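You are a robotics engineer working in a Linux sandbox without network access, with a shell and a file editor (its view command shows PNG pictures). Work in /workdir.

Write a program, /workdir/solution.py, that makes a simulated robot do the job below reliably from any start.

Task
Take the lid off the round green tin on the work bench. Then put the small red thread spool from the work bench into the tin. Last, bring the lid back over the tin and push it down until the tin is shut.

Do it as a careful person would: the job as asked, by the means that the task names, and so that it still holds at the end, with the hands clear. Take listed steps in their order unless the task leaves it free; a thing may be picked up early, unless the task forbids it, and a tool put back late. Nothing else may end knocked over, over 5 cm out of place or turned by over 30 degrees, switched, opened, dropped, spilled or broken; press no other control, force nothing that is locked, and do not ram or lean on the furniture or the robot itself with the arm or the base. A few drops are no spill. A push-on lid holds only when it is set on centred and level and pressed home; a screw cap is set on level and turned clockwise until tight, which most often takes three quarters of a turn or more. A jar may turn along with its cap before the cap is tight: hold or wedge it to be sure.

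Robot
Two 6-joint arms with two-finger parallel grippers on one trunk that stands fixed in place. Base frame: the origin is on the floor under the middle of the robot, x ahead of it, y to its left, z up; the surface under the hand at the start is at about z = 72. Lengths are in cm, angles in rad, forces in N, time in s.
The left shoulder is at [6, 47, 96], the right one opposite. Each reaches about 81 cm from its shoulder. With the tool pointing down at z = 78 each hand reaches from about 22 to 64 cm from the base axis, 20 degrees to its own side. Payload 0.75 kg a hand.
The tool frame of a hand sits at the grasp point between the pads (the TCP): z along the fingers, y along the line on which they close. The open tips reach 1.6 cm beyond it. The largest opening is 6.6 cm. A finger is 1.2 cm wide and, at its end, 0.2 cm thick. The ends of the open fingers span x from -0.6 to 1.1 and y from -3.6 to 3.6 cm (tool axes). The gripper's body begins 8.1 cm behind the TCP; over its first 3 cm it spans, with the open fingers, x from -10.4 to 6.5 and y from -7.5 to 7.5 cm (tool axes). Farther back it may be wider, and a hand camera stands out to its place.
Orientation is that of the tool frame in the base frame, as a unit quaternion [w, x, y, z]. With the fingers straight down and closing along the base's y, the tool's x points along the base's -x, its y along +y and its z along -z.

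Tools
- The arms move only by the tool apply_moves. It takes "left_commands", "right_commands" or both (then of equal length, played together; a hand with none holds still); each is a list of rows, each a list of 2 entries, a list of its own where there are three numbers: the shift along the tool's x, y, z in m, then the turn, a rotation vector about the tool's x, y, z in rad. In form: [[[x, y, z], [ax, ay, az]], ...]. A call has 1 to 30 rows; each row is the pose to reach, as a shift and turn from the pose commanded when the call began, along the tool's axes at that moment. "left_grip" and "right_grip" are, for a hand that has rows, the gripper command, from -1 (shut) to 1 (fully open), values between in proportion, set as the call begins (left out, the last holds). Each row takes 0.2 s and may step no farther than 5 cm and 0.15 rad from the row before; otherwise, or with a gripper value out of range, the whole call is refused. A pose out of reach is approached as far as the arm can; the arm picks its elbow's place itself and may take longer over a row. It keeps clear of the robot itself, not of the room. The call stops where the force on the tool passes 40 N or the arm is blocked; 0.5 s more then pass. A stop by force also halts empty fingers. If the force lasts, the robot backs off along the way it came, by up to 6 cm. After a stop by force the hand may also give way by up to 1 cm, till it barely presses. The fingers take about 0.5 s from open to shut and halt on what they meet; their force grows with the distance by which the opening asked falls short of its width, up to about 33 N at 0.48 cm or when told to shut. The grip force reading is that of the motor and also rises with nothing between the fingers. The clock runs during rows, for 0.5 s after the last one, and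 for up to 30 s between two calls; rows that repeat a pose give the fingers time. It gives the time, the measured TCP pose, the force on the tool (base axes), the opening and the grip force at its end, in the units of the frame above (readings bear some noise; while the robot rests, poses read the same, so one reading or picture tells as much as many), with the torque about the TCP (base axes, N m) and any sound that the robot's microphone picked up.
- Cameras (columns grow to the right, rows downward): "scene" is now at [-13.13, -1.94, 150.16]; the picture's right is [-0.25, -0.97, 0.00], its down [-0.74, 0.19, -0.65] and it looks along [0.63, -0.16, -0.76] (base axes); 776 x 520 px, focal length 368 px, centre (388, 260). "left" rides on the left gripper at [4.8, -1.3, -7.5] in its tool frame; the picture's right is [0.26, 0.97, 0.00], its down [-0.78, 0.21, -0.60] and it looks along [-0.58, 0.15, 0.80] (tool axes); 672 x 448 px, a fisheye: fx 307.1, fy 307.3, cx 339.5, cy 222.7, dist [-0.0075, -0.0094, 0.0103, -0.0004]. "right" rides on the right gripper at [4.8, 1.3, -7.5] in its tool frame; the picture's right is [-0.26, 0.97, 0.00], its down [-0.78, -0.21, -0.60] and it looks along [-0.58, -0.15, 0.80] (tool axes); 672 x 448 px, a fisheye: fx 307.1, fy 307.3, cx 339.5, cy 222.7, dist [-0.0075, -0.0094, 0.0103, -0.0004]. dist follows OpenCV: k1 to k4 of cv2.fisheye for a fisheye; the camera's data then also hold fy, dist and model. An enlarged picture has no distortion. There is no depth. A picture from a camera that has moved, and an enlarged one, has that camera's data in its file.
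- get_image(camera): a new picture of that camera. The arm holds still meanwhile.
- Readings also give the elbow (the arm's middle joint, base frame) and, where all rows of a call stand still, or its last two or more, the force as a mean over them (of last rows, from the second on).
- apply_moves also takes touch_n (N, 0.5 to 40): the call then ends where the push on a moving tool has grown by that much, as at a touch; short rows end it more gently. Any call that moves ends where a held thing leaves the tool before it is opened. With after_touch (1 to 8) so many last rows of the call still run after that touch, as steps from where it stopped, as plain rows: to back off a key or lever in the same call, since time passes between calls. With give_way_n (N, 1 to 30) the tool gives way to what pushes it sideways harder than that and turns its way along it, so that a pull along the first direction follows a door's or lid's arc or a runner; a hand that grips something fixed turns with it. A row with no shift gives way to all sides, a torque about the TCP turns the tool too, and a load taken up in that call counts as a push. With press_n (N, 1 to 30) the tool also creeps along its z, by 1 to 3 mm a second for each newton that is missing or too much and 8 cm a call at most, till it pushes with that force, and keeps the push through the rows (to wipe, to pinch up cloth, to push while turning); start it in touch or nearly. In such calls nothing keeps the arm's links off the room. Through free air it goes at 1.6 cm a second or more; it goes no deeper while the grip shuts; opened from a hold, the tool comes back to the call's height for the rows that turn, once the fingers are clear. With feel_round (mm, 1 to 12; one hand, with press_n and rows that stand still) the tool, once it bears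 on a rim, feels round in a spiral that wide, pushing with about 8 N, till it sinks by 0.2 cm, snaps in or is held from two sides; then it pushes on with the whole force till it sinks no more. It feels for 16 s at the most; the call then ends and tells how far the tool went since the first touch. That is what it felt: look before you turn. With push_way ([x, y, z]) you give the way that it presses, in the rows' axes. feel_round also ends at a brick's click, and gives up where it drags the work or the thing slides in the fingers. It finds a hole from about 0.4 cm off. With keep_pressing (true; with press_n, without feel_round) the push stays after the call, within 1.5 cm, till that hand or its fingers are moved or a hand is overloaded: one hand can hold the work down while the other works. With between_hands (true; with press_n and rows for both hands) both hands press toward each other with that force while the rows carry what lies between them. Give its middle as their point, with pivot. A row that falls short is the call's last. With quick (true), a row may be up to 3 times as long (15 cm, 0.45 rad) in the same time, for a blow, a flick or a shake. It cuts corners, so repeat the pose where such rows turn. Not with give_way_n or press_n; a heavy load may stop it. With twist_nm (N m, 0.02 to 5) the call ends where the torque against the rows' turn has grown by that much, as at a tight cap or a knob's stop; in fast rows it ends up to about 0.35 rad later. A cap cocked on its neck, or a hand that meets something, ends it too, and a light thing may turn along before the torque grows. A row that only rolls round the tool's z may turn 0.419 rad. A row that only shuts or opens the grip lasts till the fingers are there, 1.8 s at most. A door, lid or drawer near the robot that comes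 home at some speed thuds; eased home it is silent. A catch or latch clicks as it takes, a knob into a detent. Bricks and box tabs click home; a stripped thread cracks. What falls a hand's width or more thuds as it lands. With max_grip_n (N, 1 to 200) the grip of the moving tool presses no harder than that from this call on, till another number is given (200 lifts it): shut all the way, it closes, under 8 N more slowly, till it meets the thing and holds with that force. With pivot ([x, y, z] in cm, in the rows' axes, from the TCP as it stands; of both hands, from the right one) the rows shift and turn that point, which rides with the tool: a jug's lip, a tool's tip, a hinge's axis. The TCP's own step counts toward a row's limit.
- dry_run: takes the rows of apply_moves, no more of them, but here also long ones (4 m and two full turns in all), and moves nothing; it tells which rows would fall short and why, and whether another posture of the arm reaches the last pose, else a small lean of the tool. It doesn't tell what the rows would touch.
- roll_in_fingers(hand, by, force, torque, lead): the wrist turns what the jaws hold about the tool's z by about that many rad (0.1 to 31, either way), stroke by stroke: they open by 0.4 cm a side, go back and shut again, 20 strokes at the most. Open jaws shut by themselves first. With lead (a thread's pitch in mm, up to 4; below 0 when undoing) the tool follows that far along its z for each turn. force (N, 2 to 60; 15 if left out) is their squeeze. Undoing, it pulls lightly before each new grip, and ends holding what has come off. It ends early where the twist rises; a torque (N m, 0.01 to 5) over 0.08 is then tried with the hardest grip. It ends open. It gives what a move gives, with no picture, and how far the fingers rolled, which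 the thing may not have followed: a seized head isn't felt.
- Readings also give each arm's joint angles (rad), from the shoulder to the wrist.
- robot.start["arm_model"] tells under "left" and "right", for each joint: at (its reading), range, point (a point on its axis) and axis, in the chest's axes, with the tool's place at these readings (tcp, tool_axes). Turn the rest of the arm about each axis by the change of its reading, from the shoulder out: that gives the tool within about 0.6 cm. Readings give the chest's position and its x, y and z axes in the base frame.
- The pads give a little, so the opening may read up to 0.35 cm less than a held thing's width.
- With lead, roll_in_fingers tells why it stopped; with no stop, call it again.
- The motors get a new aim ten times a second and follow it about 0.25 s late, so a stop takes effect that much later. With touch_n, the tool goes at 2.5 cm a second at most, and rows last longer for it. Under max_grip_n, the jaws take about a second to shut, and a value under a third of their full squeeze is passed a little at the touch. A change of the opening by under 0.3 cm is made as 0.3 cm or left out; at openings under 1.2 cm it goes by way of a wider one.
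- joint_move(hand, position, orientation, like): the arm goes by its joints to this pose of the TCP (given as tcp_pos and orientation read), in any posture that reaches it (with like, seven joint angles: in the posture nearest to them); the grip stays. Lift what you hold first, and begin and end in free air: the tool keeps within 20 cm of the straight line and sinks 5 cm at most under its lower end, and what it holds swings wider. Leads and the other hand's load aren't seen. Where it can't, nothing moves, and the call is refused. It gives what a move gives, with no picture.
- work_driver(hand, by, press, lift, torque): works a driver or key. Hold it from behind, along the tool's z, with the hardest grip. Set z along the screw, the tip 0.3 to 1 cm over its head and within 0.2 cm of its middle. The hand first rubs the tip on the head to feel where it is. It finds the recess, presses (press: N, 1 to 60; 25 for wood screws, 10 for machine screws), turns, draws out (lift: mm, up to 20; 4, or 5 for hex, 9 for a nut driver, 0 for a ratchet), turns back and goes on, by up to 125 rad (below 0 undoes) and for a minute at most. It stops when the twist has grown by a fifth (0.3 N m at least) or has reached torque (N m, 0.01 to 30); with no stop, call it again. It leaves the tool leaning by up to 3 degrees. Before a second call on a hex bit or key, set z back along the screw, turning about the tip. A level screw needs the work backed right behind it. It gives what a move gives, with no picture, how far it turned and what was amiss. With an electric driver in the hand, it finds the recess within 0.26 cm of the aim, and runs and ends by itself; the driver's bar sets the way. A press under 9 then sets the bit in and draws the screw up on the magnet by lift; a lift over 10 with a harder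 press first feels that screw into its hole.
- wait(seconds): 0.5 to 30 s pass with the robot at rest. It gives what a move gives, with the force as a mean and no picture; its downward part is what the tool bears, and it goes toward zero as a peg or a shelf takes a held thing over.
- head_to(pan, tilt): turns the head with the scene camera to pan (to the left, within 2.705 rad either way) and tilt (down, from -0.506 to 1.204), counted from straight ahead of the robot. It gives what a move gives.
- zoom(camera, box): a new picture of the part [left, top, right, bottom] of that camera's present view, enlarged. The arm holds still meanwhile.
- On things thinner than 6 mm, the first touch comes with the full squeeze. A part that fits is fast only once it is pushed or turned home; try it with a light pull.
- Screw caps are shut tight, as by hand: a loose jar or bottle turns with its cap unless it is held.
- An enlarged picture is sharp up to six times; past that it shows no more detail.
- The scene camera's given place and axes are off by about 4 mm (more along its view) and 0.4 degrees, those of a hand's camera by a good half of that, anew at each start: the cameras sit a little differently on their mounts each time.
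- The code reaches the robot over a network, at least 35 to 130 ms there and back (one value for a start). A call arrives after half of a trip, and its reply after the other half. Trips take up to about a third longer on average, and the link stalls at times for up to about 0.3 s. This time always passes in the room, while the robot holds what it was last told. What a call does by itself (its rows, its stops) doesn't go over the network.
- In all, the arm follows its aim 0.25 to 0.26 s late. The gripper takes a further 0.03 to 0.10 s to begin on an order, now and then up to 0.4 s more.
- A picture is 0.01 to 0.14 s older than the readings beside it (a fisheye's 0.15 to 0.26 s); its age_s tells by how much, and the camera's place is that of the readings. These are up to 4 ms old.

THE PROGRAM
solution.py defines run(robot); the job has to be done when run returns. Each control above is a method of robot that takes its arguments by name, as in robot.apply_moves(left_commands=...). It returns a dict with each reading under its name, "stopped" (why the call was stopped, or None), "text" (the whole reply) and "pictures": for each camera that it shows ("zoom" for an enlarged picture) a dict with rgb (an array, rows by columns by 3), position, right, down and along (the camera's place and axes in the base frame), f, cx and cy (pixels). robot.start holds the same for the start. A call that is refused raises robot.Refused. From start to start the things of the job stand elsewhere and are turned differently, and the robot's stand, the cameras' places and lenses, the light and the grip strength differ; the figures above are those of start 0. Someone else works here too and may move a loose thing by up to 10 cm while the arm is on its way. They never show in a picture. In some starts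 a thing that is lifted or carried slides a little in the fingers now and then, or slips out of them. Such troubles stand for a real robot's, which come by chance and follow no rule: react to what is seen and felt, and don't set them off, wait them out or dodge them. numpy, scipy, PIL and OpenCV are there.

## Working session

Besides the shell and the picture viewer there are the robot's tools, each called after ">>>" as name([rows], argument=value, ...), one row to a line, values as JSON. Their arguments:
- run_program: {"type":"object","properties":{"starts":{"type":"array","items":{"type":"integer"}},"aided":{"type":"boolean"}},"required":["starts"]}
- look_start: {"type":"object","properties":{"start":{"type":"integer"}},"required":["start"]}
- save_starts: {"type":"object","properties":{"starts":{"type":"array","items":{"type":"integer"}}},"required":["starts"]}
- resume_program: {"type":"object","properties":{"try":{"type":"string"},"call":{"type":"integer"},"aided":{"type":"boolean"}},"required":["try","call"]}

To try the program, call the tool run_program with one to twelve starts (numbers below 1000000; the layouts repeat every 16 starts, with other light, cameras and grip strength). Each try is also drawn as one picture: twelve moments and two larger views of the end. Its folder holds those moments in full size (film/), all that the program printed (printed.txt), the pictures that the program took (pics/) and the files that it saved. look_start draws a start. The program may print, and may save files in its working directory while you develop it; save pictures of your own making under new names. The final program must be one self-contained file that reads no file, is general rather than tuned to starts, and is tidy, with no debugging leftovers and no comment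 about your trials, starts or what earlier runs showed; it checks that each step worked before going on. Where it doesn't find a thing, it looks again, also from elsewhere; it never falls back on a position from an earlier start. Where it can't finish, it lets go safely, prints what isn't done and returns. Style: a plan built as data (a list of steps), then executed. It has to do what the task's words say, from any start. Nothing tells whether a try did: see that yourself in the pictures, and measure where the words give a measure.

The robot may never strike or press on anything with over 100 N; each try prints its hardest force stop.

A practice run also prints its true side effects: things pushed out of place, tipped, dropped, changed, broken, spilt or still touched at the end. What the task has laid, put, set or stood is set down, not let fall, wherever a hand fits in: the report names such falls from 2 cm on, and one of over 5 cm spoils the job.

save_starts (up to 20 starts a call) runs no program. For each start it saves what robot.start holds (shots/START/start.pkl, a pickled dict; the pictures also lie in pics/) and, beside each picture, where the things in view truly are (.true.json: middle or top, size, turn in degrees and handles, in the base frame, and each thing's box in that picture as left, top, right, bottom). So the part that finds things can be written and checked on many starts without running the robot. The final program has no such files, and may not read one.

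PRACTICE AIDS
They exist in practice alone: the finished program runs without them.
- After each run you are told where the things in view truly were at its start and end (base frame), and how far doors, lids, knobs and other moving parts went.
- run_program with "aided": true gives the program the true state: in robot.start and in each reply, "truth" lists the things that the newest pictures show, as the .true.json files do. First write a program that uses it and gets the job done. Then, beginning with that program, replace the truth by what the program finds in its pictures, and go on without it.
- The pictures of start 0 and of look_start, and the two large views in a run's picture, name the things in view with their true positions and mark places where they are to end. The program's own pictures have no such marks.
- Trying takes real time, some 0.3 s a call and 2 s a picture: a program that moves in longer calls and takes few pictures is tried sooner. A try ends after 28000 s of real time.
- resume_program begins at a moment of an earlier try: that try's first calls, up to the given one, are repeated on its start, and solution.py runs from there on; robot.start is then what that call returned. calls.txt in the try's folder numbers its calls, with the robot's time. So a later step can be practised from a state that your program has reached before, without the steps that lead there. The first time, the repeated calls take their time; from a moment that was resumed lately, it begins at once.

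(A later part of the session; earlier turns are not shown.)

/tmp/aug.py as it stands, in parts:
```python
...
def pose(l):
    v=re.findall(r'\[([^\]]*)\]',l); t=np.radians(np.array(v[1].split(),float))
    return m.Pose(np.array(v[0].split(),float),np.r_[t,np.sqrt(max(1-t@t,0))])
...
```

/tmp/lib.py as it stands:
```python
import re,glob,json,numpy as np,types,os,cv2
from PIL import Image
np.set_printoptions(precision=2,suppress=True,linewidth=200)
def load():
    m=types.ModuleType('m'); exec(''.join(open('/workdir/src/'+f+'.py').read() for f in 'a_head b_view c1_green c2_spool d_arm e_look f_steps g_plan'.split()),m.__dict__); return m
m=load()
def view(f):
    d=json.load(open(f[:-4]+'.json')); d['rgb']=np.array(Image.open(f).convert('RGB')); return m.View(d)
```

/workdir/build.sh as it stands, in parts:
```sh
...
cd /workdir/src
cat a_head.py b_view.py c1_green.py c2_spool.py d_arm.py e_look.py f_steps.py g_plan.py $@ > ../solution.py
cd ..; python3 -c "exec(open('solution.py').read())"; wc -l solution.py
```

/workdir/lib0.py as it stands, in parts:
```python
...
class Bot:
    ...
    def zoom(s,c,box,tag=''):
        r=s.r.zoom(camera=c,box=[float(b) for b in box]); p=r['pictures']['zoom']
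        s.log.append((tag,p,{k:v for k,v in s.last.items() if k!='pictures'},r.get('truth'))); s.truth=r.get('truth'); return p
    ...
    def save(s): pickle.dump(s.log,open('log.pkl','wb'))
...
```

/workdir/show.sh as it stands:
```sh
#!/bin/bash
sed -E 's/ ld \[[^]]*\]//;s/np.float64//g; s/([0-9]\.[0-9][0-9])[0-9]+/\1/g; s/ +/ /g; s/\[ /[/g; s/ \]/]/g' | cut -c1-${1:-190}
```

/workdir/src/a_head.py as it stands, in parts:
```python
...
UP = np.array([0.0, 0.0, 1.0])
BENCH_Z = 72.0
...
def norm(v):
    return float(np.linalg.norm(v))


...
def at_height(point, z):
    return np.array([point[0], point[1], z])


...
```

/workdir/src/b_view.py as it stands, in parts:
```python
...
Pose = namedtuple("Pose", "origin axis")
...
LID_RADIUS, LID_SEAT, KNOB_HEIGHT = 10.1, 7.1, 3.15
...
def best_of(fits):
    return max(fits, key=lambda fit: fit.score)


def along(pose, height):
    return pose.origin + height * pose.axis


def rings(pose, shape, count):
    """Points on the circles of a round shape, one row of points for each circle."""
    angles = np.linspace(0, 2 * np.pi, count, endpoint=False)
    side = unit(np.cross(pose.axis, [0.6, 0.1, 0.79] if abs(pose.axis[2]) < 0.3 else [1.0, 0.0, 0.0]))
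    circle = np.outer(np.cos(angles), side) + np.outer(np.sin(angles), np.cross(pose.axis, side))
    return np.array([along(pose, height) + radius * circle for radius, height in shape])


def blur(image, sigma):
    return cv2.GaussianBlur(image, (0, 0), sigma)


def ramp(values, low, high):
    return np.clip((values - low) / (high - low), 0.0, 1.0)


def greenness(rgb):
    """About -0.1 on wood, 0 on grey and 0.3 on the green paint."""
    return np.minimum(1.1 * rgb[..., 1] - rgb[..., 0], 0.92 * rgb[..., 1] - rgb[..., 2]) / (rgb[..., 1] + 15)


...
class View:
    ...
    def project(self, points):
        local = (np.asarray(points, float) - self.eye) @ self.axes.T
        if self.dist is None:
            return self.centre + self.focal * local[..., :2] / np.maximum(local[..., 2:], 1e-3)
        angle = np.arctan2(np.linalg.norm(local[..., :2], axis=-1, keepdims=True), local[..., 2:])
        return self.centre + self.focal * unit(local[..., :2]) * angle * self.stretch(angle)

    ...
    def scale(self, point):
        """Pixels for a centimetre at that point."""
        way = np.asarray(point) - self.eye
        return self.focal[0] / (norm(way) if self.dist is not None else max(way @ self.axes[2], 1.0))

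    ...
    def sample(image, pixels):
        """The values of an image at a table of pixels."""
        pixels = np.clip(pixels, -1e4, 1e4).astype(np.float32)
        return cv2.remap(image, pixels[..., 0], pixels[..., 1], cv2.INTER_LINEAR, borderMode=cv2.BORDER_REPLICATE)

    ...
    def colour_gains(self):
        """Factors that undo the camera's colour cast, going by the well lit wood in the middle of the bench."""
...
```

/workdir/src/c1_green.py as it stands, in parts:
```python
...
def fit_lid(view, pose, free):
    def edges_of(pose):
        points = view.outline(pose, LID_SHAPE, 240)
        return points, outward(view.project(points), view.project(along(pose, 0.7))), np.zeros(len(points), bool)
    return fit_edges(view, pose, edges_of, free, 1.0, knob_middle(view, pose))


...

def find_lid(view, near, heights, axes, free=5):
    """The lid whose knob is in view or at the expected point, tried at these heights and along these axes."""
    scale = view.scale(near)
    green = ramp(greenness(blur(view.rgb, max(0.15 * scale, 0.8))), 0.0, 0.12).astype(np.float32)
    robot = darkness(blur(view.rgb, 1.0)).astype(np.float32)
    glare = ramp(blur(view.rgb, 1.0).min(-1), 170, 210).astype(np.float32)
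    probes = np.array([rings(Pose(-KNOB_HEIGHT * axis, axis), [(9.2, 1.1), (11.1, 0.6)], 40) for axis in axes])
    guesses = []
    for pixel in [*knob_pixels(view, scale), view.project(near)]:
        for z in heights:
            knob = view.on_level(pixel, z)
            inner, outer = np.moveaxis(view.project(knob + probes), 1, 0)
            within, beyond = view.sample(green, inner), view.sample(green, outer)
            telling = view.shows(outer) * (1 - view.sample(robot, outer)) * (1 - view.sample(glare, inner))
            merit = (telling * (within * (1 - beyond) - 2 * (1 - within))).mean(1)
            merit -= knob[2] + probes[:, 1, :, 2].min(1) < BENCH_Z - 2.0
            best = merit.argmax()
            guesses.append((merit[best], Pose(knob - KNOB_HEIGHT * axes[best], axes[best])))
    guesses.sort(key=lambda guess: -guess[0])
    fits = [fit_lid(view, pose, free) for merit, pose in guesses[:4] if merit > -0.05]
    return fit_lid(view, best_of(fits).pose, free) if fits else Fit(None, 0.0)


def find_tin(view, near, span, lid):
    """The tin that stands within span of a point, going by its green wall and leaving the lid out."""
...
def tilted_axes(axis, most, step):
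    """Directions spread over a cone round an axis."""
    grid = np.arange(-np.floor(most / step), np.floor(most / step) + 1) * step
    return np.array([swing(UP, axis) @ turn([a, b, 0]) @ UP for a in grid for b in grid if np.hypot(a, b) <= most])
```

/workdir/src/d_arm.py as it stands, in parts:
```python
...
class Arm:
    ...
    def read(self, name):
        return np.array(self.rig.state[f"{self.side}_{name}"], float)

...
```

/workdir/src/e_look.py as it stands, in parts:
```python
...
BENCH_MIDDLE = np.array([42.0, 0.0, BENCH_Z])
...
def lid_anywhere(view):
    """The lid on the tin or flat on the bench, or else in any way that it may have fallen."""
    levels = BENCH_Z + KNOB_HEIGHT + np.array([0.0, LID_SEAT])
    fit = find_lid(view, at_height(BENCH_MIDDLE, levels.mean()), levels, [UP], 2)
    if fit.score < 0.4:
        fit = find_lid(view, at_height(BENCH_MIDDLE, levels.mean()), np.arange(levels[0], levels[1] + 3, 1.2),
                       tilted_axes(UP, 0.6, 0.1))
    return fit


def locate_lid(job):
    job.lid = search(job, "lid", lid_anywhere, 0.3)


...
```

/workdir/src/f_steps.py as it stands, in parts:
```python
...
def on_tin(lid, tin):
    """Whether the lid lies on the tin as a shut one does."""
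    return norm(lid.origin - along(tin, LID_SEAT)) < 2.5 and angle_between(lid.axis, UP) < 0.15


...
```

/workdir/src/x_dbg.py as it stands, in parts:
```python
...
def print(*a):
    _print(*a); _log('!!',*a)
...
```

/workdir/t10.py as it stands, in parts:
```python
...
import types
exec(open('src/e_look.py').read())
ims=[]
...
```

>>> run_program(starts=[200,104,203,207,15,95,112,113,114,115,116,117], aided=true)

```text
start 200: the program ran to its end; ended at 153 s after 123 calls; force stops 0; side effects: none; picture: runs/031_start200/film.png
truly, at the start (base frame, cm): biscuit tin middle [41.9, -11.7, 76.2], turned -92.0 degrees; thread spool middle [34.6, 12.2, 74.1], turned -22.0 degrees; lid middle [41.9, -11.7, 80.8], turned -92.0 degrees; kitchen scale tare button middle [55.3, -35.8, 73.9], slid to -0.0 (shut 0.0, open 0.2); kitchen scale middle [64.1, -30.6, 72.9], turned -92.0 degrees
truly, at the end (base frame, cm): biscuit tin middle [42.1, -11.7, 76.2], turned -93.0 degrees; thread spool middle [41.7, -12.5, 74.5], turned -38.0 degrees; lid middle [42.1, -11.7, 80.8], turned -92.0 degrees; kitchen scale tare button middle [55.3, -35.8, 73.9], slid to -0.0 (shut 0.0, open 0.2)
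truly, parts that move: kitchen scale tare button slides from 0 (shut) to 2 (open) mm: -0 at the start, -0 to -0 on the way, -0 at the end; top left pedestal drawer slides from 0 (shut) to 425 (open) mm: 0 at the start, 0 to 0 on the way, 0 at the end; second left pedestal drawer slides from 0 (shut) to 425 (open) mm: 0 at the start, 0 to 0 on the way, 0 at the end; top right pedestal drawer slides from 0 (shut) to 425 (open) mm: 0 at the start, 0 to 0 on the way, 0 at the end
Done: the spool is in the tin and the tin is shut.

start 104: the program ran to its end; ended at 156 s after 126 calls; force stops 0; side effects: none; picture: runs/031_start104/film.png
truly, at the start (base frame, cm): biscuit tin middle [41.9, -11.7, 76.2], turned -92.0 degrees; thread spool middle [34.6, 12.2, 74.1], turned -22.0 degrees; lid middle [41.9, -11.7, 80.8], turned -92.0 degrees; kitchen scale middle [64.1, -30.6, 72.9], turned -92.0 degrees; long wound shuttle middle [57.3, 10.7, 72.7], turned -91.0 degrees
truly, at the end (base frame, cm): biscuit tin middle [41.8, -11.6, 76.2], turned -92.0 degrees; thread spool middle [41.7, -11.9, 74.5], turned -34.0 degrees; lid middle [41.8, -11.6, 80.8], turned -92.0 degrees; kitchen scale tare button middle [55.3, -35.8, 73.9], slid to -0.0 (shut 0.0, open 0.2)
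truly, parts that move: kitchen scale tare button slides from 0 (shut) to 2 (open) mm: -0 at the start, -0 to -0 on the way, -0 at the end; top left pedestal drawer slides from 0 (shut) to 425 (open) mm: 0 at the start, 0 to 0 on the way, 0 at the end; second left pedestal drawer slides from 0 (shut) to 425 (open) mm: 0 at the start, 0 to 0 on the way, 0 at the end; top right pedestal drawer slides from 0 (shut) to 425 (open) mm: 0 at the start, 0 to 0 on the way, 0 at the end
Done: the spool is in the tin and the tin is shut.

start 203: the program ran to its end; ended at 127 s after 108 calls; force stops 0; side effects: none; picture: runs/031_start203/film.png
truly, at the start (base frame, cm): biscuit tin middle [37.1, -1.8, 76.2], turned -90.0 degrees; thread spool middle [30.0, 12.2, 74.1], turned 120.0 degrees; lid middle [37.1, -1.8, 80.8], turned -90.0 degrees; long wound shuttle middle [51.4, 21.3, 72.7], turned -88.0 degrees; weaving comb middle [59.6, 18.6, 72.5], turned -97.0 degrees; kitchen scale tare button middle [51.6, -25.2, 73.9], slid to -0.0 (shut 0.0, open 0.2)
truly, at the end (base frame, cm): biscuit tin middle [37.0, -1.8, 76.2], turned -90.0 degrees; thread spool middle [36.3, -1.1, 74.5], turned 102.0 degrees; kitchen scale tare button middle [51.6, -25.2, 73.9], slid to -0.0 (shut 0.0, open 0.2); long wound shuttle middle [51.4, 21.3, 72.7], turned -88.0 degrees; threading hook middle [58.8, 41.3, 72.4], turned -78.0 degrees; lid middle [37.0, -1.8, 80.8], turned -89.0 degrees
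truly, parts that move: kitchen scale tare button slides from 0 (shut) to 2 (open) mm: -0 at the start, -0 to -0 on the way, -0 at the end
Trying to put the spool into the tin: the spool has moved.
Done: the spool is in the tin and the tin is shut.

start 207: the program ran to its end; ended at 123 s after 95 calls; force stops 0; side effects: none; picture: runs/031_start207/film.png
truly, at the start (base frame, cm): biscuit tin middle [38.6, -4.3, 76.2], turned -89.0 degrees; thread spool middle [29.2, 20.4, 74.1], turned 28.0 degrees; lid middle [38.6, -4.3, 80.8], turned -89.0 degrees; long wound shuttle middle [52.5, 19.1, 72.7], turned -87.0 degrees; weaving comb middle [60.7, 16.6, 72.5], turned -96.0 degrees; kitchen scale tare button middle [53.6, -27.4, 73.9], slid to -0.0 (shut 0.0, open 0.2); pick-up stick middle [68.1, 20.9, 72.2], turned -91.0 degrees; threading hook middle [59.5, 39.2, 72.4], turned -77.0 degrees; kitchen scale middle [62.0, -21.7, 72.9], turned -89.0 degrees; warp stick middle [73.7, 20.6, 72.1], turned -88.0 degrees
truly, at the end (base frame, cm): biscuit tin middle [38.5, -4.3, 76.2], turned -89.0 degrees; thread spool middle [33.0, -2.8, 74.5], turned 14.0 degrees; kitchen scale tare button middle [53.6, -27.4, 73.9], slid to -0.0 (shut 0.0, open 0.2); lid middle [38.5, -4.3, 80.7], turned -87.0 degrees; threading hook middle [59.5, 39.2, 72.4], turned -77.0 degrees; long wound shuttle middle [52.5, 19.1, 72.7], turned -87.0 degrees
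truly, parts that move: kitchen scale tare button slides from 0 (shut) to 2 (open) mm: -0 at the start, -0 to -0 on the way, -0 at the end
Done: the spool is in the tin and the tin is shut.

start 15: the program ran to its end; ended at 123 s after 97 calls; force stops 0; side effects: none; picture: runs/031_start15/film.png
truly, at the start (base frame, cm): biscuit tin middle [38.6, -4.3, 76.2], turned -89.0 degrees; thread spool middle [29.2, 20.4, 74.1], turned 28.0 degrees; lid middle [38.6, -4.3, 80.8], turned -89.0 degrees; long wound shuttle middle [52.5, 19.1, 72.7], turned -87.0 degrees; weaving comb middle [60.7, 16.6, 72.5], turned -96.0 degrees; kitchen scale tare button middle [53.6, -27.4, 73.9], slid to -0.0 (shut 0.0, open 0.2); kitchen scale middle [62.0, -21.7, 72.9], turned -89.0 degrees
truly, at the end (base frame, cm): biscuit tin middle [38.6, -4.1, 76.2], turned -88.0 degrees; thread spool middle [38.2, -2.9, 74.5], turned 17.0 degrees; kitchen scale tare button middle [53.6, -27.4, 73.9], slid to -0.0 (shut 0.0, open 0.2); lid middle [38.6, -4.1, 80.8], turned -87.0 degrees; threading hook middle [59.5, 39.2, 72.4], turned -77.0 degrees; long wound shuttle middle [52.5, 19.1, 72.7], turned -87.0 degrees
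truly, parts that move: kitchen scale tare button slides from 0 (shut) to 2 (open) mm: -0 at the start, -0 to -0 on the way, -0 at the end
Done: the spool is in the tin and the tin is shut.

start 95: the program ran to its end; ended at 138 s after 108 calls; force stops 0; side effects: none; picture: runs/031_start95/film.png
truly, at the start (base frame, cm): biscuit tin middle [38.6, -4.3, 76.2], turned -89.0 degrees; thread spool middle [29.2, 20.4, 74.1], turned 28.0 degrees; lid middle [38.6, -4.3, 80.8], turned -89.0 degrees; long wound shuttle middle [52.5, 19.1, 72.7], turned -87.0 degrees; weaving comb middle [60.7, 16.6, 72.5], turned -96.0 degrees; kitchen scale tare button middle [53.6, -27.4, 73.9], slid to -0.0 (shut 0.0, open 0.2); pick-up stick middle [68.1, 20.9, 72.2], turned -91.0 degrees; threading hook middle [59.5, 39.2, 72.4], turned -77.0 degrees; kitchen scale middle [62.0, -21.7, 72.9], turned -89.0 degrees
truly, at the end (base frame, cm): biscuit tin middle [38.5, -4.3, 76.2], turned -88.0 degrees; thread spool middle [37.9, -3.0, 74.5], turned 23.0 degrees; kitchen scale tare button middle [53.6, -27.4, 73.9], slid to -0.0 (shut 0.0, open 0.2); lid middle [38.5, -4.3, 80.8], turned -87.0 degrees; threading hook middle [59.5, 39.2, 72.4], turned -77.0 degrees; long wound shuttle middle [52.5, 19.1, 72.7], turned -87.0 degrees
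truly, parts that move: kitchen scale tare button slides from 0 (shut) to 2 (open) mm: -0 at the start, -0 to -0 on the way, -0 at the end
Trying to put the spool into the tin: the spool has moved.
Done: the spool is in the tin and the tin is shut.

start 112: the program ran to its end; ended at 121 s after 102 calls; force stops 0; side effects: none; picture: runs/031_start112/film.png
truly, at the start (base frame, cm): biscuit tin middle [38.2, 0.7, 76.2], turned -90.0 degrees; thread spool middle [46.4, 23.2, 74.1], turned 87.0 degrees; lid middle [38.2, 0.7, 80.8], turned -90.0 degrees; long wound shuttle middle [52.5, 23.8, 72.7], turned -88.0 degrees; kitchen scale tare button middle [52.7, -22.7, 73.9], slid to -0.0 (shut 0.0, open 0.2); weaving comb middle [60.7, 21.1, 72.5], turned -97.0 degrees; kitchen scale middle [61.3, -17.1, 72.9], turned -90.0 degrees; pick-up stick middle [68.2, 25.3, 72.2], turned -92.0 degrees
truly, at the end (base frame, cm): biscuit tin middle [38.1, 0.6, 76.2], turned -90.0 degrees; thread spool middle [37.0, 1.6, 74.5], turned 62.0 degrees; kitchen scale tare button middle [52.7, -22.7, 73.9], slid to -0.0 (shut 0.0, open 0.2); long wound shuttle middle [52.5, 23.8, 72.7], turned -88.0 degrees; threading hook middle [59.9, 43.7, 72.4], turned -78.0 degrees
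truly, parts that move: kitchen scale tare button slides from 0 (shut) to 2 (open) mm: -0 at the start, -0 to -0 on the way, -0 at the end
Done: the spool is in the tin and the tin is shut.

start 113: the program ran to its end; ended at 153 s after 118 calls; force stops 0; side effects: none; picture: runs/031_start113/film.png
truly, at the start (base frame, cm): biscuit tin middle [46.4, -10.2, 76.2], turned -83.0 degrees; thread spool middle [46.2, 10.1, 74.1], turned 159.0 degrees; lid middle [46.4, -10.2, 80.8], turned -83.0 degrees; long wound shuttle middle [58.0, 14.4, 72.7], turned -82.0 degrees; kitchen scale tare button middle [63.5, -31.8, 73.9], slid to -0.0 (shut 0.0, open 0.2); kitchen scale middle [71.4, -25.3, 72.9], turned -83.0 degrees; weaving comb middle [66.4, 12.7, 72.5], turned -90.0 degrees
truly, at the end (base frame, cm): biscuit tin middle [46.2, -10.3, 76.2], turned -83.0 degrees; thread spool middle [45.8, -10.6, 74.5], turned 129.0 degrees; lid middle [46.2, -10.3, 80.8], turned -83.0 degrees
truly, parts that move: kitchen scale tare button slides from 0 (shut) to 2 (open) mm: -0 at the start, -0 to -0 on the way, -0 at the end; top left pedestal drawer slides from 0 (shut) to 425 (open) mm: 0 at the start, 0 to 0 on the way, 0 at the end; top right pedestal drawer slides from 0 (shut) to 425 (open) mm: 0 at the start, 0 to 0 on the way, 0 at the end; second right pedestal drawer slides from 0 (shut) to 425 (open) mm: 0 at the start, 0 to 0 on the way, 0 at the end; second left pedestal drawer slides from 0 (shut) to 425 (open) mm: 0 at the start, 0 to 0 on the way, 0 at the end
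Done: the spool is in the tin and the tin is shut.

start 114: the program ran to its end; ended at 171 s after 132 calls; force stops 0; side effects: none; picture: runs/031_start114/film.png
truly, at the start (base frame, cm): biscuit tin middle [39.5, -7.6, 76.2], turned -94.0 degrees; thread spool middle [27.9, 10.6, 74.1], turned -32.0 degrees; lid middle [39.5, -7.6, 80.8], turned -94.0 degrees; long wound shuttle middle [55.5, 14.4, 72.7], turned -92.0 degrees; kitchen scale tare button middle [52.3, -32.0, 73.9], slid to -0.0 (shut 0.0, open 0.2); weaving comb middle [63.4, 11.1, 72.5], turned -101.0 degrees; kitchen scale middle [61.3, -27.1, 72.9], turned -94.0 degrees
truly, at the end (base frame, cm): biscuit tin middle [39.4, -7.7, 76.2], turned -94.0 degrees; thread spool middle [39.6, -8.1, 74.5], turned -22.0 degrees; kitchen scale tare button middle [52.3, -32.0, 73.9], slid to -0.0 (shut 0.0, open 0.2); lid middle [39.3, -7.7, 80.7], turned -93.0 degrees
truly, parts that move: kitchen scale tare button slides from 0 (shut) to 2 (open) mm: -0 at the start, -0 to -0 on the way, -0 at the end; top left pedestal drawer slides from 0 (shut) to 425 (open) mm: 0 at the start, 0 to 0 on the way, 0 at the end; second left pedestal drawer slides from 0 (shut) to 425 (open) mm: 0 at the start, 0 to 0 on the way, 0 at the end
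Trying to put the spool into the tin: the spool has moved.
Done: the spool is in the tin and the tin is shut.

start 115: the program ran to its end; ended at 137 s after 92 calls; force stops 0; side effects: none; picture: runs/031_start115/film.png
truly, at the start (base frame, cm): biscuit tin middle [43.5, -0.8, 76.2], turned -84.0 degrees; thread spool middle [45.8, 16.1, 74.1], turned 55.0 degrees; lid middle [43.5, -0.8, 80.8], turned -84.0 degrees; kitchen scale tare button middle [60.4, -22.6, 73.9], slid to -0.0 (shut 0.0, open 0.2)
truly, at the end (base frame, cm): biscuit tin middle [43.2, -1.0, 76.2], turned -84.0 degrees; thread spool middle [45.8, 16.1, 74.1], turned 55.0 degrees; lid middle [43.2, -23.7, 73.7], turned -99.0 degrees; long wound shuttle middle [55.3, 23.6, 72.7], turned -82.0 degrees; threading hook middle [60.5, 44.3, 72.4], turned -72.0 degrees
truly, parts that move: kitchen scale tare button slides from 0 (shut) to 2 (open) mm: -0 at the start, -0 to -0 on the way, -0 at the end; top left pedestal drawer slides from 0 (shut) to 425 (open) mm: 0 at the start, 0 to 0 on the way, 0 at the end; second left pedestal drawer slides from 0 (shut) to 425 (open) mm: 0 at the start, 0 to 0 on the way, 0 at the end; top right pedestal drawer slides from 0 (shut) to 425 (open) mm: 0 at the start, 0 to 0 on the way, 0 at the end; second right pedestal drawer slides from 0 (shut) to 425 (open) mm: 0 at the start, 0 to 0 on the way, 0 at the end
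Trying to take the lid off the tin: the hand's camera does not show the lid.
Trying to take the lid off the tin: the hand's camera does not show the lid.
Trying to take the lid off the tin: the hand's camera does not show the lid.
Trying to take the lid off the tin: the hand's camera does not show the lid.
Trying to take the lid off the tin: the hand's camera does not show the lid.
Trying to take the lid off the tin: the hand's camera does not show the lid.
Trying to take the lid off the tin: the hand's camera does not show the lid.
Not done: take the lid off the tin; put the spool into the tin; shut the tin; see that the spool has stayed inside.

start 116: the program ran to its end; ended at 128 s after 102 calls; force stops 0; side effects: none; picture: runs/031_start116/film.png
truly, at the start (base frame, cm): biscuit tin middle [40.8, -3.4, 76.2], turned -85.0 degrees; thread spool middle [38.0, 33.0, 74.1], turned 18.0 degrees; lid middle [40.8, -3.4, 80.8], turned -85.0 degrees; kitchen scale tare button middle [57.1, -25.7, 73.9], slid to -0.0 (shut 0.0, open 0.2); kitchen scale middle [65.2, -19.5, 72.9], turned -85.0 degrees; long wound shuttle middle [53.4, 20.7, 72.7], turned -84.0 degrees
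truly, at the end (base frame, cm): biscuit tin middle [40.8, -3.5, 76.2], turned -85.0 degrees; thread spool middle [40.6, -2.9, 74.5], turned -15.0 degrees; kitchen scale tare button middle [57.1, -25.7, 73.9], slid to -0.0 (shut 0.0, open 0.2); long wound shuttle middle [53.4, 20.7, 72.7], turned -84.0 degrees; threading hook middle [59.3, 41.1, 72.4], turned -73.0 degrees; lid middle [40.8, -3.5, 80.8], turned -85.0 degrees
truly, parts that move: kitchen scale tare button slides from 0 (shut) to 2 (open) mm: -0 at the start, -0 to -0 on the way, -0 at the end; top left pedestal drawer slides from 0 (shut) to 425 (open) mm: 0 at the start, 0 to 0 on the way, 0 at the end; top right pedestal drawer slides from 0 (shut) to 425 (open) mm: 0 at the start, 0 to 0 on the way, 0 at the end; second right pedestal drawer slides from 0 (shut) to 425 (open) mm: 0 at the start, 0 to 0 on the way, 0 at the end
Done: the spool is in the tin and the tin is shut.

start 117: the program ran to its end; ended at 118 s after 97 calls; force stops 0; side effects: none; picture: runs/031_start117/film.png
truly, at the start (base frame, cm): biscuit tin middle [40.8, -3.9, 76.2], turned -87.0 degrees; thread spool middle [46.3, 19.4, 74.1], turned 44.0 degrees; lid middle [40.8, -3.9, 80.8], turned -87.0 degrees; kitchen scale tare button middle [56.5, -26.5, 73.9], slid to -0.0 (shut 0.0, open 0.2); kitchen scale middle [64.8, -20.6, 72.9], turned -87.0 degrees
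truly, at the end (base frame, cm): biscuit tin middle [40.9, -4.0, 76.2], turned -87.0 degrees; thread spool middle [40.2, -4.2, 74.5], turned 23.0 degrees; kitchen scale tare button middle [56.5, -26.5, 73.9], slid to -0.0 (shut 0.0, open 0.2); lid middle [40.9, -4.0, 80.8], turned -86.0 degrees; threading hook middle [60.3, 40.2, 72.4], turned -75.0 degrees; long wound shuttle middle [53.9, 19.9, 72.7], turned -85.0 degrees
truly, parts that move: kitchen scale tare button slides from 0 (shut) to 2 (open) mm: -0 at the start, -0 to -0 on the way, -0 at the end; top left pedestal drawer slides from 0 (shut) to 425 (open) mm: 0 at the start, 0 to 0 on the way, 0 at the end; top right pedestal drawer slides from 0 (shut) to 425 (open) mm: 0 at the start, 0 to 0 on the way, 0 at the end; second right pedestal drawer slides from 0 (shut) to 425 (open) mm: 0 at the start, 0 to 0 on the way, 0 at the end
Done: the spool is in the tin and the tin is shut.
```

```bash
cd /workdir; sed -E 's/ T\[.*//' runs/031_start115/dbg.txt | ./show.sh 170 | grep -v -E 'grip r|^==' | (head -22; echo ...; tail -36); python3 -c "
from PIL import Image
import glob
R=sorted(glob.glob('runs/031_start115/pics/*right.png')); Z=sorted(glob.glob('runs/031_start115/pics/*zoom.png'))
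fs=[R[1],R[2],Z[0],Z[-2]]; print(fs)
ims=[Image.open(f).convert('RGB').resize((672,448)) for f in fs]
W=Image.new('RGB',(1344,896))
for i,im in enumerate(ims): W.paste(im,((i%2)*672,(i//2)*448))
W.save('/tmp/m69.png')"; sed -E 's/ T\[.*//' runs/031_start115/dbg.txt | ./show.sh 170 | tail -32
```

```text
 1 move l t 3.5 p [29.94 38.07 105.08] e [-0.05 0.07 0.08] F [9 -4 4] o 6.6 L[43.5 -0.8 79.12]/0
 2 move r t 6.5 p [29.98 -38.32 105.22] e [-0.01 -0.32 0.22] F [11 5 4] o 6.6 L[43.5 -0.8 79.12]/0
 * find_lid scene 0.54 [42.94 -0.04 79.1] tilt [0. 0.] 0.2s
 * find_tin scene 0.93 [43.03 -0.07 72.] tilt [0. 0.] 0.1s
 * fit_tin scene 0.95 [43.04 -0.07 72.] tilt [0. 0.] 0.0s
 * find_lid scene 0.52 [42.94 -0.04 79.1] tilt [0. 0.] 0.2s
 10 move r t 14.8 p [40.63 -3.07 89.] e [-0.01 -0.11 -1.13] F [-12 -16 0] o 4.59 L[43.5 -0.8 79.12]/0
 * find_lid hand 0.86 [43.46 -1.4 78.8] tilt [1.3 0.94] 0.2s
 12 move r t 16.5 p [43.25 -1.93 84.83] e [0.06 -0.13 -0.55] F [-14 -17 1] o 4.59 L[43.5 -0.8 79.12]/0
 * find_lid hand 0.8 [43.55 -1.37 78.84] tilt [1.07 0.67] 0.2s
 14 move r t 18.1 p [43.74 -1.03 82.91] e [0.02 0.19 -0.12] F [-7 -10 3] o 4.59 L[43.5 -0.8 79.12]/0
 * find_lid hand 0.78 [43.59 -1.36 78.93] tilt [0.92 0.68] 0.2s
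 * find_lid hand 0.85 [43.39 -1.29 78.95] tilt [0.68 0.99] 0.2s
 knob in hand [0.6 0.14 0.65] cam [0.27 -0.06 -0.14]
 * fit_tin scene 0.95 [42.93 0. 72.] tilt [0. 0.] 0.0s
 19 move r t 22.1 p [43.61 -1.2 84.66] e [-0.2 -0.2 -0.74] F [-1 -1 -10] o 2.01 heard: pop L[43.2 -1. 80.92]/1
 20 move r t 23.3 p [43.53 -1.22 86.92] e [-0.11 -0.07 -0.42] F [-1 -2 -10] o 2.01 L[43.1 -1. 83.22]/1
 * find_lid hand 0.79 [43.13 -1.62 83.03] tilt [1.91 1.86] 0.5s
 knob in hand [0.58 0.03 0.61] cam [0.27 -0.06 -0.14]
 23 move r t 26.9 p [43.38 -23.55 87.4] e [0.02 0.22 0.47] F [14 10 -4] o 1.98 L[43. -23.2 83.32]/4
 * find_lid hand 0.62 [42.97 -23.53 83.14] tilt [2.49 -3.49] 0.2s
 knob in hand [0.62 -0.03 0.97] cam [0.27 -0.06 -0.14]
...
 63 move r t 89.9 p [40.85 -3.55 82.11] e [-0.04 -0.46 -0.92] F [-12 -15 2] o 4.56 L[43.2 -23.7 72.02]/0
 * find_lid hand 0.2 [41.41 -2.55 79.04] tilt [-33.25 -24.87] 0.2s
 * find_lid hand 0.12 [39.98 -8.62 77.28] tilt [-5.22 -37.] 0.4s
!! Trying to take the lid off the tin: the hand's camera does not show the lid.
 65 move r t 92.2 p [40.76 -3.7 88.43] e [-0.09 -0.15 -0.57] F [-2 -1 -9] o 4.56 L[43.2 -23.7 72.02]/0
 66 move r t 96.4 p [29.71 -38.22 105.15] e [-0.28 -0.22 0.15] F [10 6 2] o 4.56 L[43.2 -23.7 72.02]/0
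 * find_lid scene 0.57 [43.21 -0.18 72.] tilt [0. 0.] 0.2s
 * fit_tin scene 0.95 [42.79 -0.19 72.] tilt [0. 0.] 0.0s
 * find_lid scene 0.6 [43.2 -0.17 72.] tilt [0. 0.] 0.2s
 71 move r t 103.0 p [40.81 -3.46 82.16] e [-0.08 -0.37 -0.87] F [-10 -14 3] o 4.56 L[43.2 -23.7 72.02]/0
 * find_lid hand 0.17 [41.44 -2.56 79.03] tilt [-33.66 -24.19] 0.2s
 * find_lid hand 0.17 [41.43 -2.57 79.04] tilt [-33.66 -24.11] 0.5s
!! Trying to take the lid off the tin: the hand's camera does not show the lid.
 73 move r t 105.4 p [40.68 -3.55 88.6] e [-0.13 -0.09 -0.4] F [-2 -1 -9] o 4.56 L[43.2 -23.7 72.02]/0
 74 move r t 109.8 p [29.88 -38.19 105.27] e [-0.11 -0.19 0.27] F [11 5 4] o 4.56 L[43.2 -23.7 72.02]/0
 * find_lid scene 0.6 [43.21 -0.17 72.] tilt [0. 0.] 0.2s
 * fit_tin scene 0.96 [42.79 -0.19 72.] tilt [0. 0.] 0.0s
 * find_lid scene 0.59 [43.2 -0.17 72.] tilt [0. 0.] 0.2s
 79 move r t 116.5 p [40.81 -3.53 82.13] e [-0.07 -0.44 -0.9] F [-10 -15 4] o 4.56 L[43.2 -23.7 72.02]/0
 * find_lid hand 0.16 [41.44 -2.56 78.97] tilt [-33.34 -24.35] 0.2s
 * find_lid hand 0.26 [41.38 -3.39 74.75] tilt [13.63 38.29] 0.4s
!! Trying to take the lid off the tin: the hand's camera does not show the lid.
 81 move r t 118.8 p [40.8 -3.6 88.51] e [-0.01 -0.07 -0.49] F [-2 0 -8] o 4.56 L[43.2 -23.7 72.02]/0
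 82 move r t 123.2 p [29.86 -38.15 105.25] e [-0.13 -0.15 0.25] F [12 6 4] o 4.56 L[43.2 -23.7 72.02]/0
 * find_lid scene 0.54 [43.2 -0.19 72.] tilt [0. 0.] 0.2s
 * fit_tin scene 0.93 [42.79 -0.19 72.] tilt [0. 0.] 0.0s
 * find_lid scene 0.56 [43.2 -0.16 72.] tilt [0. 0.] 0.2s
 87 move r t 129.9 p [40.75 -3.55 82.09] e [-0.13 -0.47 -0.94] F [-11 -15 2] o 4.56 L[43.2 -23.7 72.02]/0
 * find_lid hand 0.14 [41.45 -2.56 78.9] tilt [-33.73 -23.72] 0.2s
 * find_lid hand 0.25 [41.33 -3.4 74.76] tilt [14.02 38.1] 0.5s
!! Trying to take the lid off the tin: the hand's camera does not show the lid.
 89 move r t 132.2 p [40.7 -3.72 88.54] e [-0.05 -0.17 -0.46] F [0 -2 -8] o 4.56 L[43.2 -23.7 72.02]/0
 90 move r t 136.4 p [29.82 -38.25 105.21] e [-0.17 -0.25 0.21] F [10 4 3] o 4.56 L[43.2 -23.7 72.02]/0
 * find_lid scene 0.58 [43.21 -0.17 72.] tilt [0. 0.] 0.2s
 * fit_tin scene 0.93 [42.79 -0.19 72.] tilt [0. 0.] 0.0s
!! Not done: take the lid off the tin; put the spool into the tin; shut the tin; see that the spool has stayed inside.
['runs/031_start115/pics/013_right.png', 'runs/031_start115/pics/015_right.png', 'runs/031_start115/pics/006_zoom.png', 'runs/031_start115/pics/111_zoom.png']
 * find_lid scene 0.6 [43.21 -0.17 72.] tilt [0. 0.] 0.2s
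 * fit_tin scene 0.96 [42.79 -0.19 72.] tilt [0. 0.] 0.0s
== -> False
== locate_lid
 * find_lid scene 0.59 [43.2 -0.17 72.] tilt [0. 0.] 0.2s
== grip_lid
 78 grip r t 111.8 p [29.88 -38.2 105.26] F [11 4 3] o 4.56 L[43.2 -23.7 72.02]/0
 79 move r t 116.5 p [40.81 -3.53 82.13] e [-0.07 -0.44 -0.9] F [-10 -15 4] o 4.56 L[43.2 -23.7 72.02]/0
 * find_lid hand 0.16 [41.44 -2.56 78.97] tilt [-33.34 -24.35] 0.2s
 * find_lid hand 0.26 [41.38 -3.39 74.75] tilt [13.63 38.29] 0.4s
!! Trying to take the lid off the tin: the hand's camera does not show the lid.
 81 move r t 118.8 p [40.8 -3.6 88.51] e [-0.01 -0.07 -0.49] F [-2 0 -8] o 4.56 L[43.2 -23.7 72.02]/0
 82 move r t 123.2 p [29.86 -38.15 105.25] e [-0.13 -0.15 0.25] F [12 6 4] o 4.56 L[43.2 -23.7 72.02]/0
== tin_is_open
 * find_lid scene 0.54 [43.2 -0.19 72.] tilt [0. 0.] 0.2s
 * fit_tin scene 0.93 [42.79 -0.19 72.] tilt [0. 0.] 0.0s
== -> False
== locate_lid
 * find_lid scene 0.56 [43.2 -0.16 72.] tilt [0. 0.] 0.2s
== grip_lid
 86 grip r t 125.2 p [29.86 -38.16 105.25] F [11 6 5] o 4.56 L[43.2 -23.7 72.02]/0
 87 move r t 129.9 p [40.75 -3.55 82.09] e [-0.13 -0.47 -0.94] F [-11 -15 2] o 4.56 L[43.2 -23.7 72.02]/0
 * find_lid hand 0.14 [41.45 -2.56 78.9] tilt [-33.73 -23.72] 0.2s
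 * find_lid hand 0.25 [41.33 -3.4 74.76] tilt [14.02 38.1] 0.5s
!! Trying to take the lid off the tin: the hand's camera does not show the lid.
 89 move r t 132.2 p [40.7 -3.72 88.54] e [-0.05 -0.17 -0.46] F [0 -2 -8] o 4.56 L[43.2 -23.7 72.02]/0
 90 move r t 136.4 p [29.82 -38.25 105.21] e [-0.17 -0.25 0.21] F [10 4 3] o 4.56 L[43.2 -23.7 72.02]/0
== tin_is_open
 * find_lid scene 0.58 [43.21 -0.17 72.] tilt [0. 0.] 0.2s
 * fit_tin scene 0.93 [42.79 -0.19 72.] tilt [0. 0.] 0.0s
== -> False
!! Not done: take the lid off the tin; put the spool into the tin; shut the tin; see that the spool has stayed inside.
```

View /tmp/m69.png

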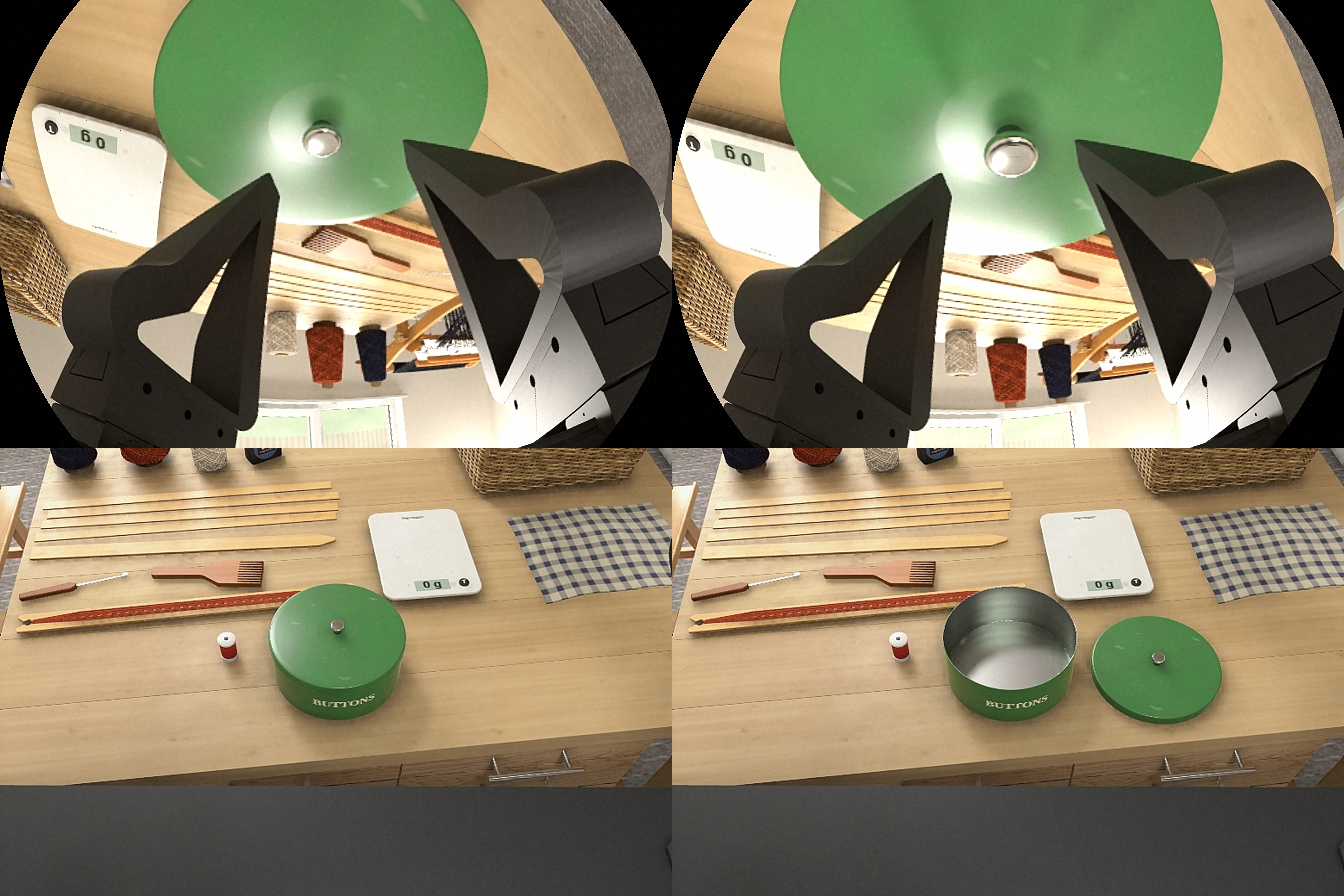

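```bash
cd /workdir; cat > /tmp/face.py <<'E'
import sys;sys.path.insert(0,'/tmp')
from lib import *
from multiprocessing import Pool
import pickle
def gview(f):
    d=os.path.dirname(f); g=view(d+'/000_scene.png').colour_gains(); V=view(f); V.rgb=(V.rgb*g).astype(np.float32); return V
def face(V,pose):
    px=V.project(m.rings(pose,[(r,1.55) for r in (3.5,6.0,7.7,9.2)],36))
    g=m.greenness(V.sample(m.blur(V.rgb,1.5),px))
    return [float((g>t).mean()) for t in (-0.03,0.0,0.04,0.1)]
def do(d):
    zs=sorted(glob.glob(d+'/pics/*zoom.png')); f0=json.load(open(zs[0][:-4]+'.json')); out=[]
    wide=[z for z in zs if abs(json.load(open(z[:-4]+'.json'))['f']-f0['f'])<1]
    V=gview(wide[0]); lid=m.lid_anywhere(V); tin=m.find_tin(V,m.BENCH_MIDDLE,45.,lid.pose).pose
    out.append(('shut',wide[0],lid.score,*face(V,lid.pose)))
    F=m.fit_lid(V,m.Pose(tin.origin+[.4,0,0],m.UP),2); out.append(('shut-foot',wide[0],F.score,*face(V,F.pose)))
    for z in wide[2:5]:
        V=gview(z); top=m.Pose(m.along(tin,7.1),m.UP)
        if face(V,top)[3]>0.4: continue
        for n,p in (('rim',top),('foot',m.Pose(tin.origin+[.4,0,0],m.UP))):
            F=m.fit_lid(V,p,2); out.append((n,z,F.score,*face(V,F.pose)))
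        F=m.find_lid(V,np.array([42,-25.,75]),[75.15],[m.UP],2)
        if F.pose is not None: out.append(('aside',z,F.score,*face(V,F.pose)))
        else: print('none',z)
        break
    return out
if __name__=='__main__':
    D={d.split('start')[-1]:d for d in sorted(glob.glob('/workdir/runs/0[123][0-9]_start*')) if d.split('/')[-1]>'016' and len(glob.glob(d+'/pics/*zoom.png'))>8}
    with Pool(os.cpu_count()) as P: R=sum(P.map(do,list(D.values())),[])
    pickle.dump(R,open('/tmp/face.pkl','wb'))
    for k in ('shut','aside','shut-foot','foot','rim'):
        Q=[r for r in R if r[0]==k]; X=np.array([r[2:] for r in Q]); print(k,len(Q),'min',X.min(0),'med',np.median(X,0),'max',X.max(0),Q[X[:,0].argmin()][1][14:],Q[X[:,3].argmin()][1][14:])
E
python3 /tmp/face.py
```

```text
none /workdir/runs/024_start60/pics/030_zoom.png
shut 69 min [0.4  0.97 0.97 0.93 0.78] med [0.57 1.   1.   1.   0.99] max [0.73 1.   1.   1.   1.  ] 028_start102/pics/006_zoom.png 022_start64/pics/006_zoom.png
aside 67 min [0.39 1.   1.   0.98 0.98] med [0.83 1.   1.   1.   1.  ] max [0.97 1.   1.   1.   1.  ] 029_start205/pics/042_zoom.png 026_start91/pics/030_zoom.png
shut-foot 69 min [0.33 0.99 0.99 0.97 0.86] med [0.38 1.   1.   0.99 0.98] max [0.48 1.   1.   1.   0.99] 028_start111/pics/006_zoom.png 028_start103/pics/006_zoom.png
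foot 68 min [0.46 0.91 0.82 0.57 0.18] med [0.54 1.   1.   0.76 0.34] max [0.67 1.   1.   0.92 0.52] 031_start15/pics/042_zoom.png 031_start15/pics/042_zoom.png
rim 68 min [0.28 0.92 0.83 0.47 0.01] med [0.35 1.   1.   0.78 0.11] max [0.46 1.   1.   0.93 0.38] 029_start206/pics/031_zoom.png 031_start15/pics/042_zoom.png
```

```bash
cd /workdir; python3 - <<'E'
def sub(f,pairs):
    s=open('src/'+f).read()
    for a,b in pairs:
        assert s.count(a)==1,(f,a)
        s=s.replace(a,b)
    open('src/'+f,'w').write(s)
sub('c1_green.py',[('''def find_lid(view, near, heights, axes, free=5):
    """The lid whose knob is in view or at the expected point, tried at these heights and along these axes."""
''','''def has_face_and_knob(view, green, pose):
    """Whether a lid in this pose shows a green face round a knob that is not green, as no part of the tin does."""
    shape = [(0.3, KNOB_HEIGHT), (0.55, KNOB_HEIGHT), (3.5, 1.55), (6.0, 1.55), (7.7, 1.55), (9.2, 1.55)]
    painted = view.sample(green, view.project(rings(pose, shape, 36))) > 0.8
    return painted[:2].mean() < 0.5 and painted[2:].mean() > 0.62


def find_lid(view, near, heights, axes, free=5, whole=False):
    """The lid whose knob is in view or at the expected point, tried at these heights and along these axes.

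    whole says that the lid is seen from afar, with little of it hidden.
    """
'''),
('''    fits = [fit_lid(view, pose, free) for merit, pose in guesses[:4] if merit > -0.05]
''','''    poses = [pose for merit, pose in guesses if merit > -0.05 and (not whole or has_face_and_knob(view, green, pose))]
    fits = [fit_lid(view, pose, free) for pose in poses[:4]]
''')])
s=open('src/e_look.py').read()
a=s.index('    levels = BENCH_Z + KNOB'); b=s.index('def locate_lid')
s=s[:a]+'''    low, high = BENCH_Z + KNOB_HEIGHT + np.array([0.0, LID_SEAT])
    middle = at_height(BENCH_MIDDLE, (low + high) / 2)
    flat = find_lid(view, middle, [low, high], [UP], 2, whole=True)
    if flat.score > 0.38:
        return flat
    heights, axes = np.arange(low, high + 3.0, 1.2), tilted_axes(UP, 0.6, 0.1)
    return best_of([flat, find_lid(view, middle, heights, axes, whole=True)])


'''+s[b:]
open('src/e_look.py','w').write(s)
E
cat > /tmp/face2.py <<'E'
import sys;sys.path.insert(0,'/tmp')
from face import *
R=pickle.load(open('/tmp/face.pkl','rb'))
def stats(V,pose):
    sc=V.scale(m.BENCH_MIDDLE); green = m.ramp(m.greenness(m.blur(V.rgb, max(0.15 * sc, 0.8))), 0.0, 0.12).astype(np.float32)
    p=V.sample(green,V.project(m.rings(pose,[(0.3, 3.15), (0.55, 3.15), (3.5, 1.55), (6.0, 1.55), (7.7, 1.55), (9.2, 1.55)],36)))>.8
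    return p[:2].mean(),p[2:].mean()
def do2(r):
    V=gview(r[1]); F=m.lid_anywhere(V)
    if F.pose is None: print('none',r); return None
    T=m.find_tin(V,m.BENCH_MIDDLE,45.,F.pose)
    # adversarial: expected point right on the tin's foot
    G=m.find_lid(V,m.along(T.pose,3.15)+[.4,0,0],[75.15,82.25],[m.UP],2,whole=True)
    H=m.find_lid(V,m.along(T.pose,3.15)+[.4,0,0],np.arange(75.15,85.2,1.2),m.tilted_axes(m.UP,.6,.1),whole=True)
    return r[0],r[1],F.score,*stats(V,F.pose),m.on_tin(F.pose,T.pose),m.norm(G.pose.origin-F.pose.origin),m.norm(H.pose.origin-F.pose.origin),H.pose.origin[2]-F.pose.origin[2],H.score,m.on_tin(H.pose,T.pose)
with Pool(os.cpu_count()) as P: O=[o for o in P.map(do2,[r for r in R if r[0] in('shut','aside')]) if o]
for k in ('shut','aside'):
    Q=[o for o in O if o[0]==k]; X=np.array([o[2:] for o in Q],float); print(k,len(X),'\n',X.min(0),'\n',np.median(X,0),'\n',X.max(0)); print([(Q[i][1][14:],X[i,2].round(2)) for i in X[:,2].argsort()[:4]])
E
python3 /tmp/face2.py
```

```text
shut 69 
 [ 0.4   0.    0.78  1.    0.    0.03 -1.59  0.53  1.  ] 
 [ 0.57  0.    1.    1.    0.    0.7  -0.41  0.65  1.  ] 
 [0.73 0.08 1.   1.   0.   2.26 0.71 0.75 1.  ]
[('028_start96/pics/006_zoom.png', np.float64(0.78)), ('022_start64/pics/006_zoom.png', np.float64(0.86)), ('031_start112/pics/006_zoom.png', np.float64(0.88)), ('025_start80/pics/006_zoom.png', np.float64(0.88))]
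aside 67 
 [ 0.39  0.    0.98  0.    0.    0.08 -2.34  0.8   0.  ] 
 [ 0.83  0.    1.    0.    0.    1.35 -1.07  0.94  0.  ] 
 [0.97 0.04 1.   0.   0.   2.93 0.12 0.98 0.  ]
[('026_start91/pics/030_zoom.png', np.float64(0.98)), ('022_start62/pics/043_zoom.png', np.float64(1.0)), ('022_start64/pics/041_zoom.png', np.float64(1.0)), ('022_start63/pics/041_zoom.png', np.float64(1.0))]
```

>>> save_starts(starts=[6000,6016,6032,6048,6064,6080,6096,6112,6128,6144,6160,6176,6192,6208,6224,6240,6256,6272,6288,6304])

```text
shots/6000: start.pkl, pics/000_scene.true.json, pics/000_right.true.json, pics/000_left.true.json
shots/6016: start.pkl, pics/000_scene.true.json, pics/000_right.true.json, pics/000_left.true.json
shots/6032: start.pkl, pics/000_scene.true.json, pics/000_right.true.json, pics/000_left.true.json
shots/6048: start.pkl, pics/000_scene.true.json, pics/000_right.true.json, pics/000_left.true.json
shots/6064: start.pkl, pics/000_scene.true.json, pics/000_right.true.json, pics/000_left.true.json
shots/6080: start.pkl, pics/000_scene.true.json, pics/000_right.true.json, pics/000_left.true.json
shots/6096: start.pkl, pics/000_scene.true.json, pics/000_right.true.json, pics/000_left.true.json
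shots/6112: start.pkl, pics/000_scene.true.json, pics/000_right.true.json, pics/000_left.true.json
shots/6128: start.pkl, pics/000_scene.true.json, pics/000_right.true.json, pics/000_left.true.json
shots/6144: start.pkl, pics/000_scene.true.json, pics/000_right.true.json, pics/000_left.true.json
shots/6160: start.pkl, pics/000_scene.true.json, pics/000_right.true.json, pics/000_left.true.json
shots/6176: start.pkl, pics/000_scene.true.json, pics/000_right.true.json, pics/000_left.true.json
shots/6192: start.pkl, pics/000_scene.true.json, pics/000_right.true.json, pics/000_left.true.json
shots/6208: start.pkl, pics/000_scene.true.json, pics/000_right.true.json, pics/000_left.true.json
shots/6224: start.pkl, pics/000_scene.true.json, pics/000_right.true.json, pics/000_left.true.json
shots/6240: start.pkl, pics/000_scene.true.json, pics/000_right.true.json, pics/000_left.true.json
shots/6256: start.pkl, pics/000_scene.true.json, pics/000_right.true.json, pics/000_left.true.json
shots/6272: start.pkl, pics/000_scene.true.json, pics/000_right.true.json, pics/000_left.true.json
shots/6288: start.pkl, pics/000_scene.true.json, pics/000_right.true.json, pics/000_left.true.json
shots/6304: start.pkl, pics/000_scene.true.json, pics/000_right.true.json, pics/000_left.true.json
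```

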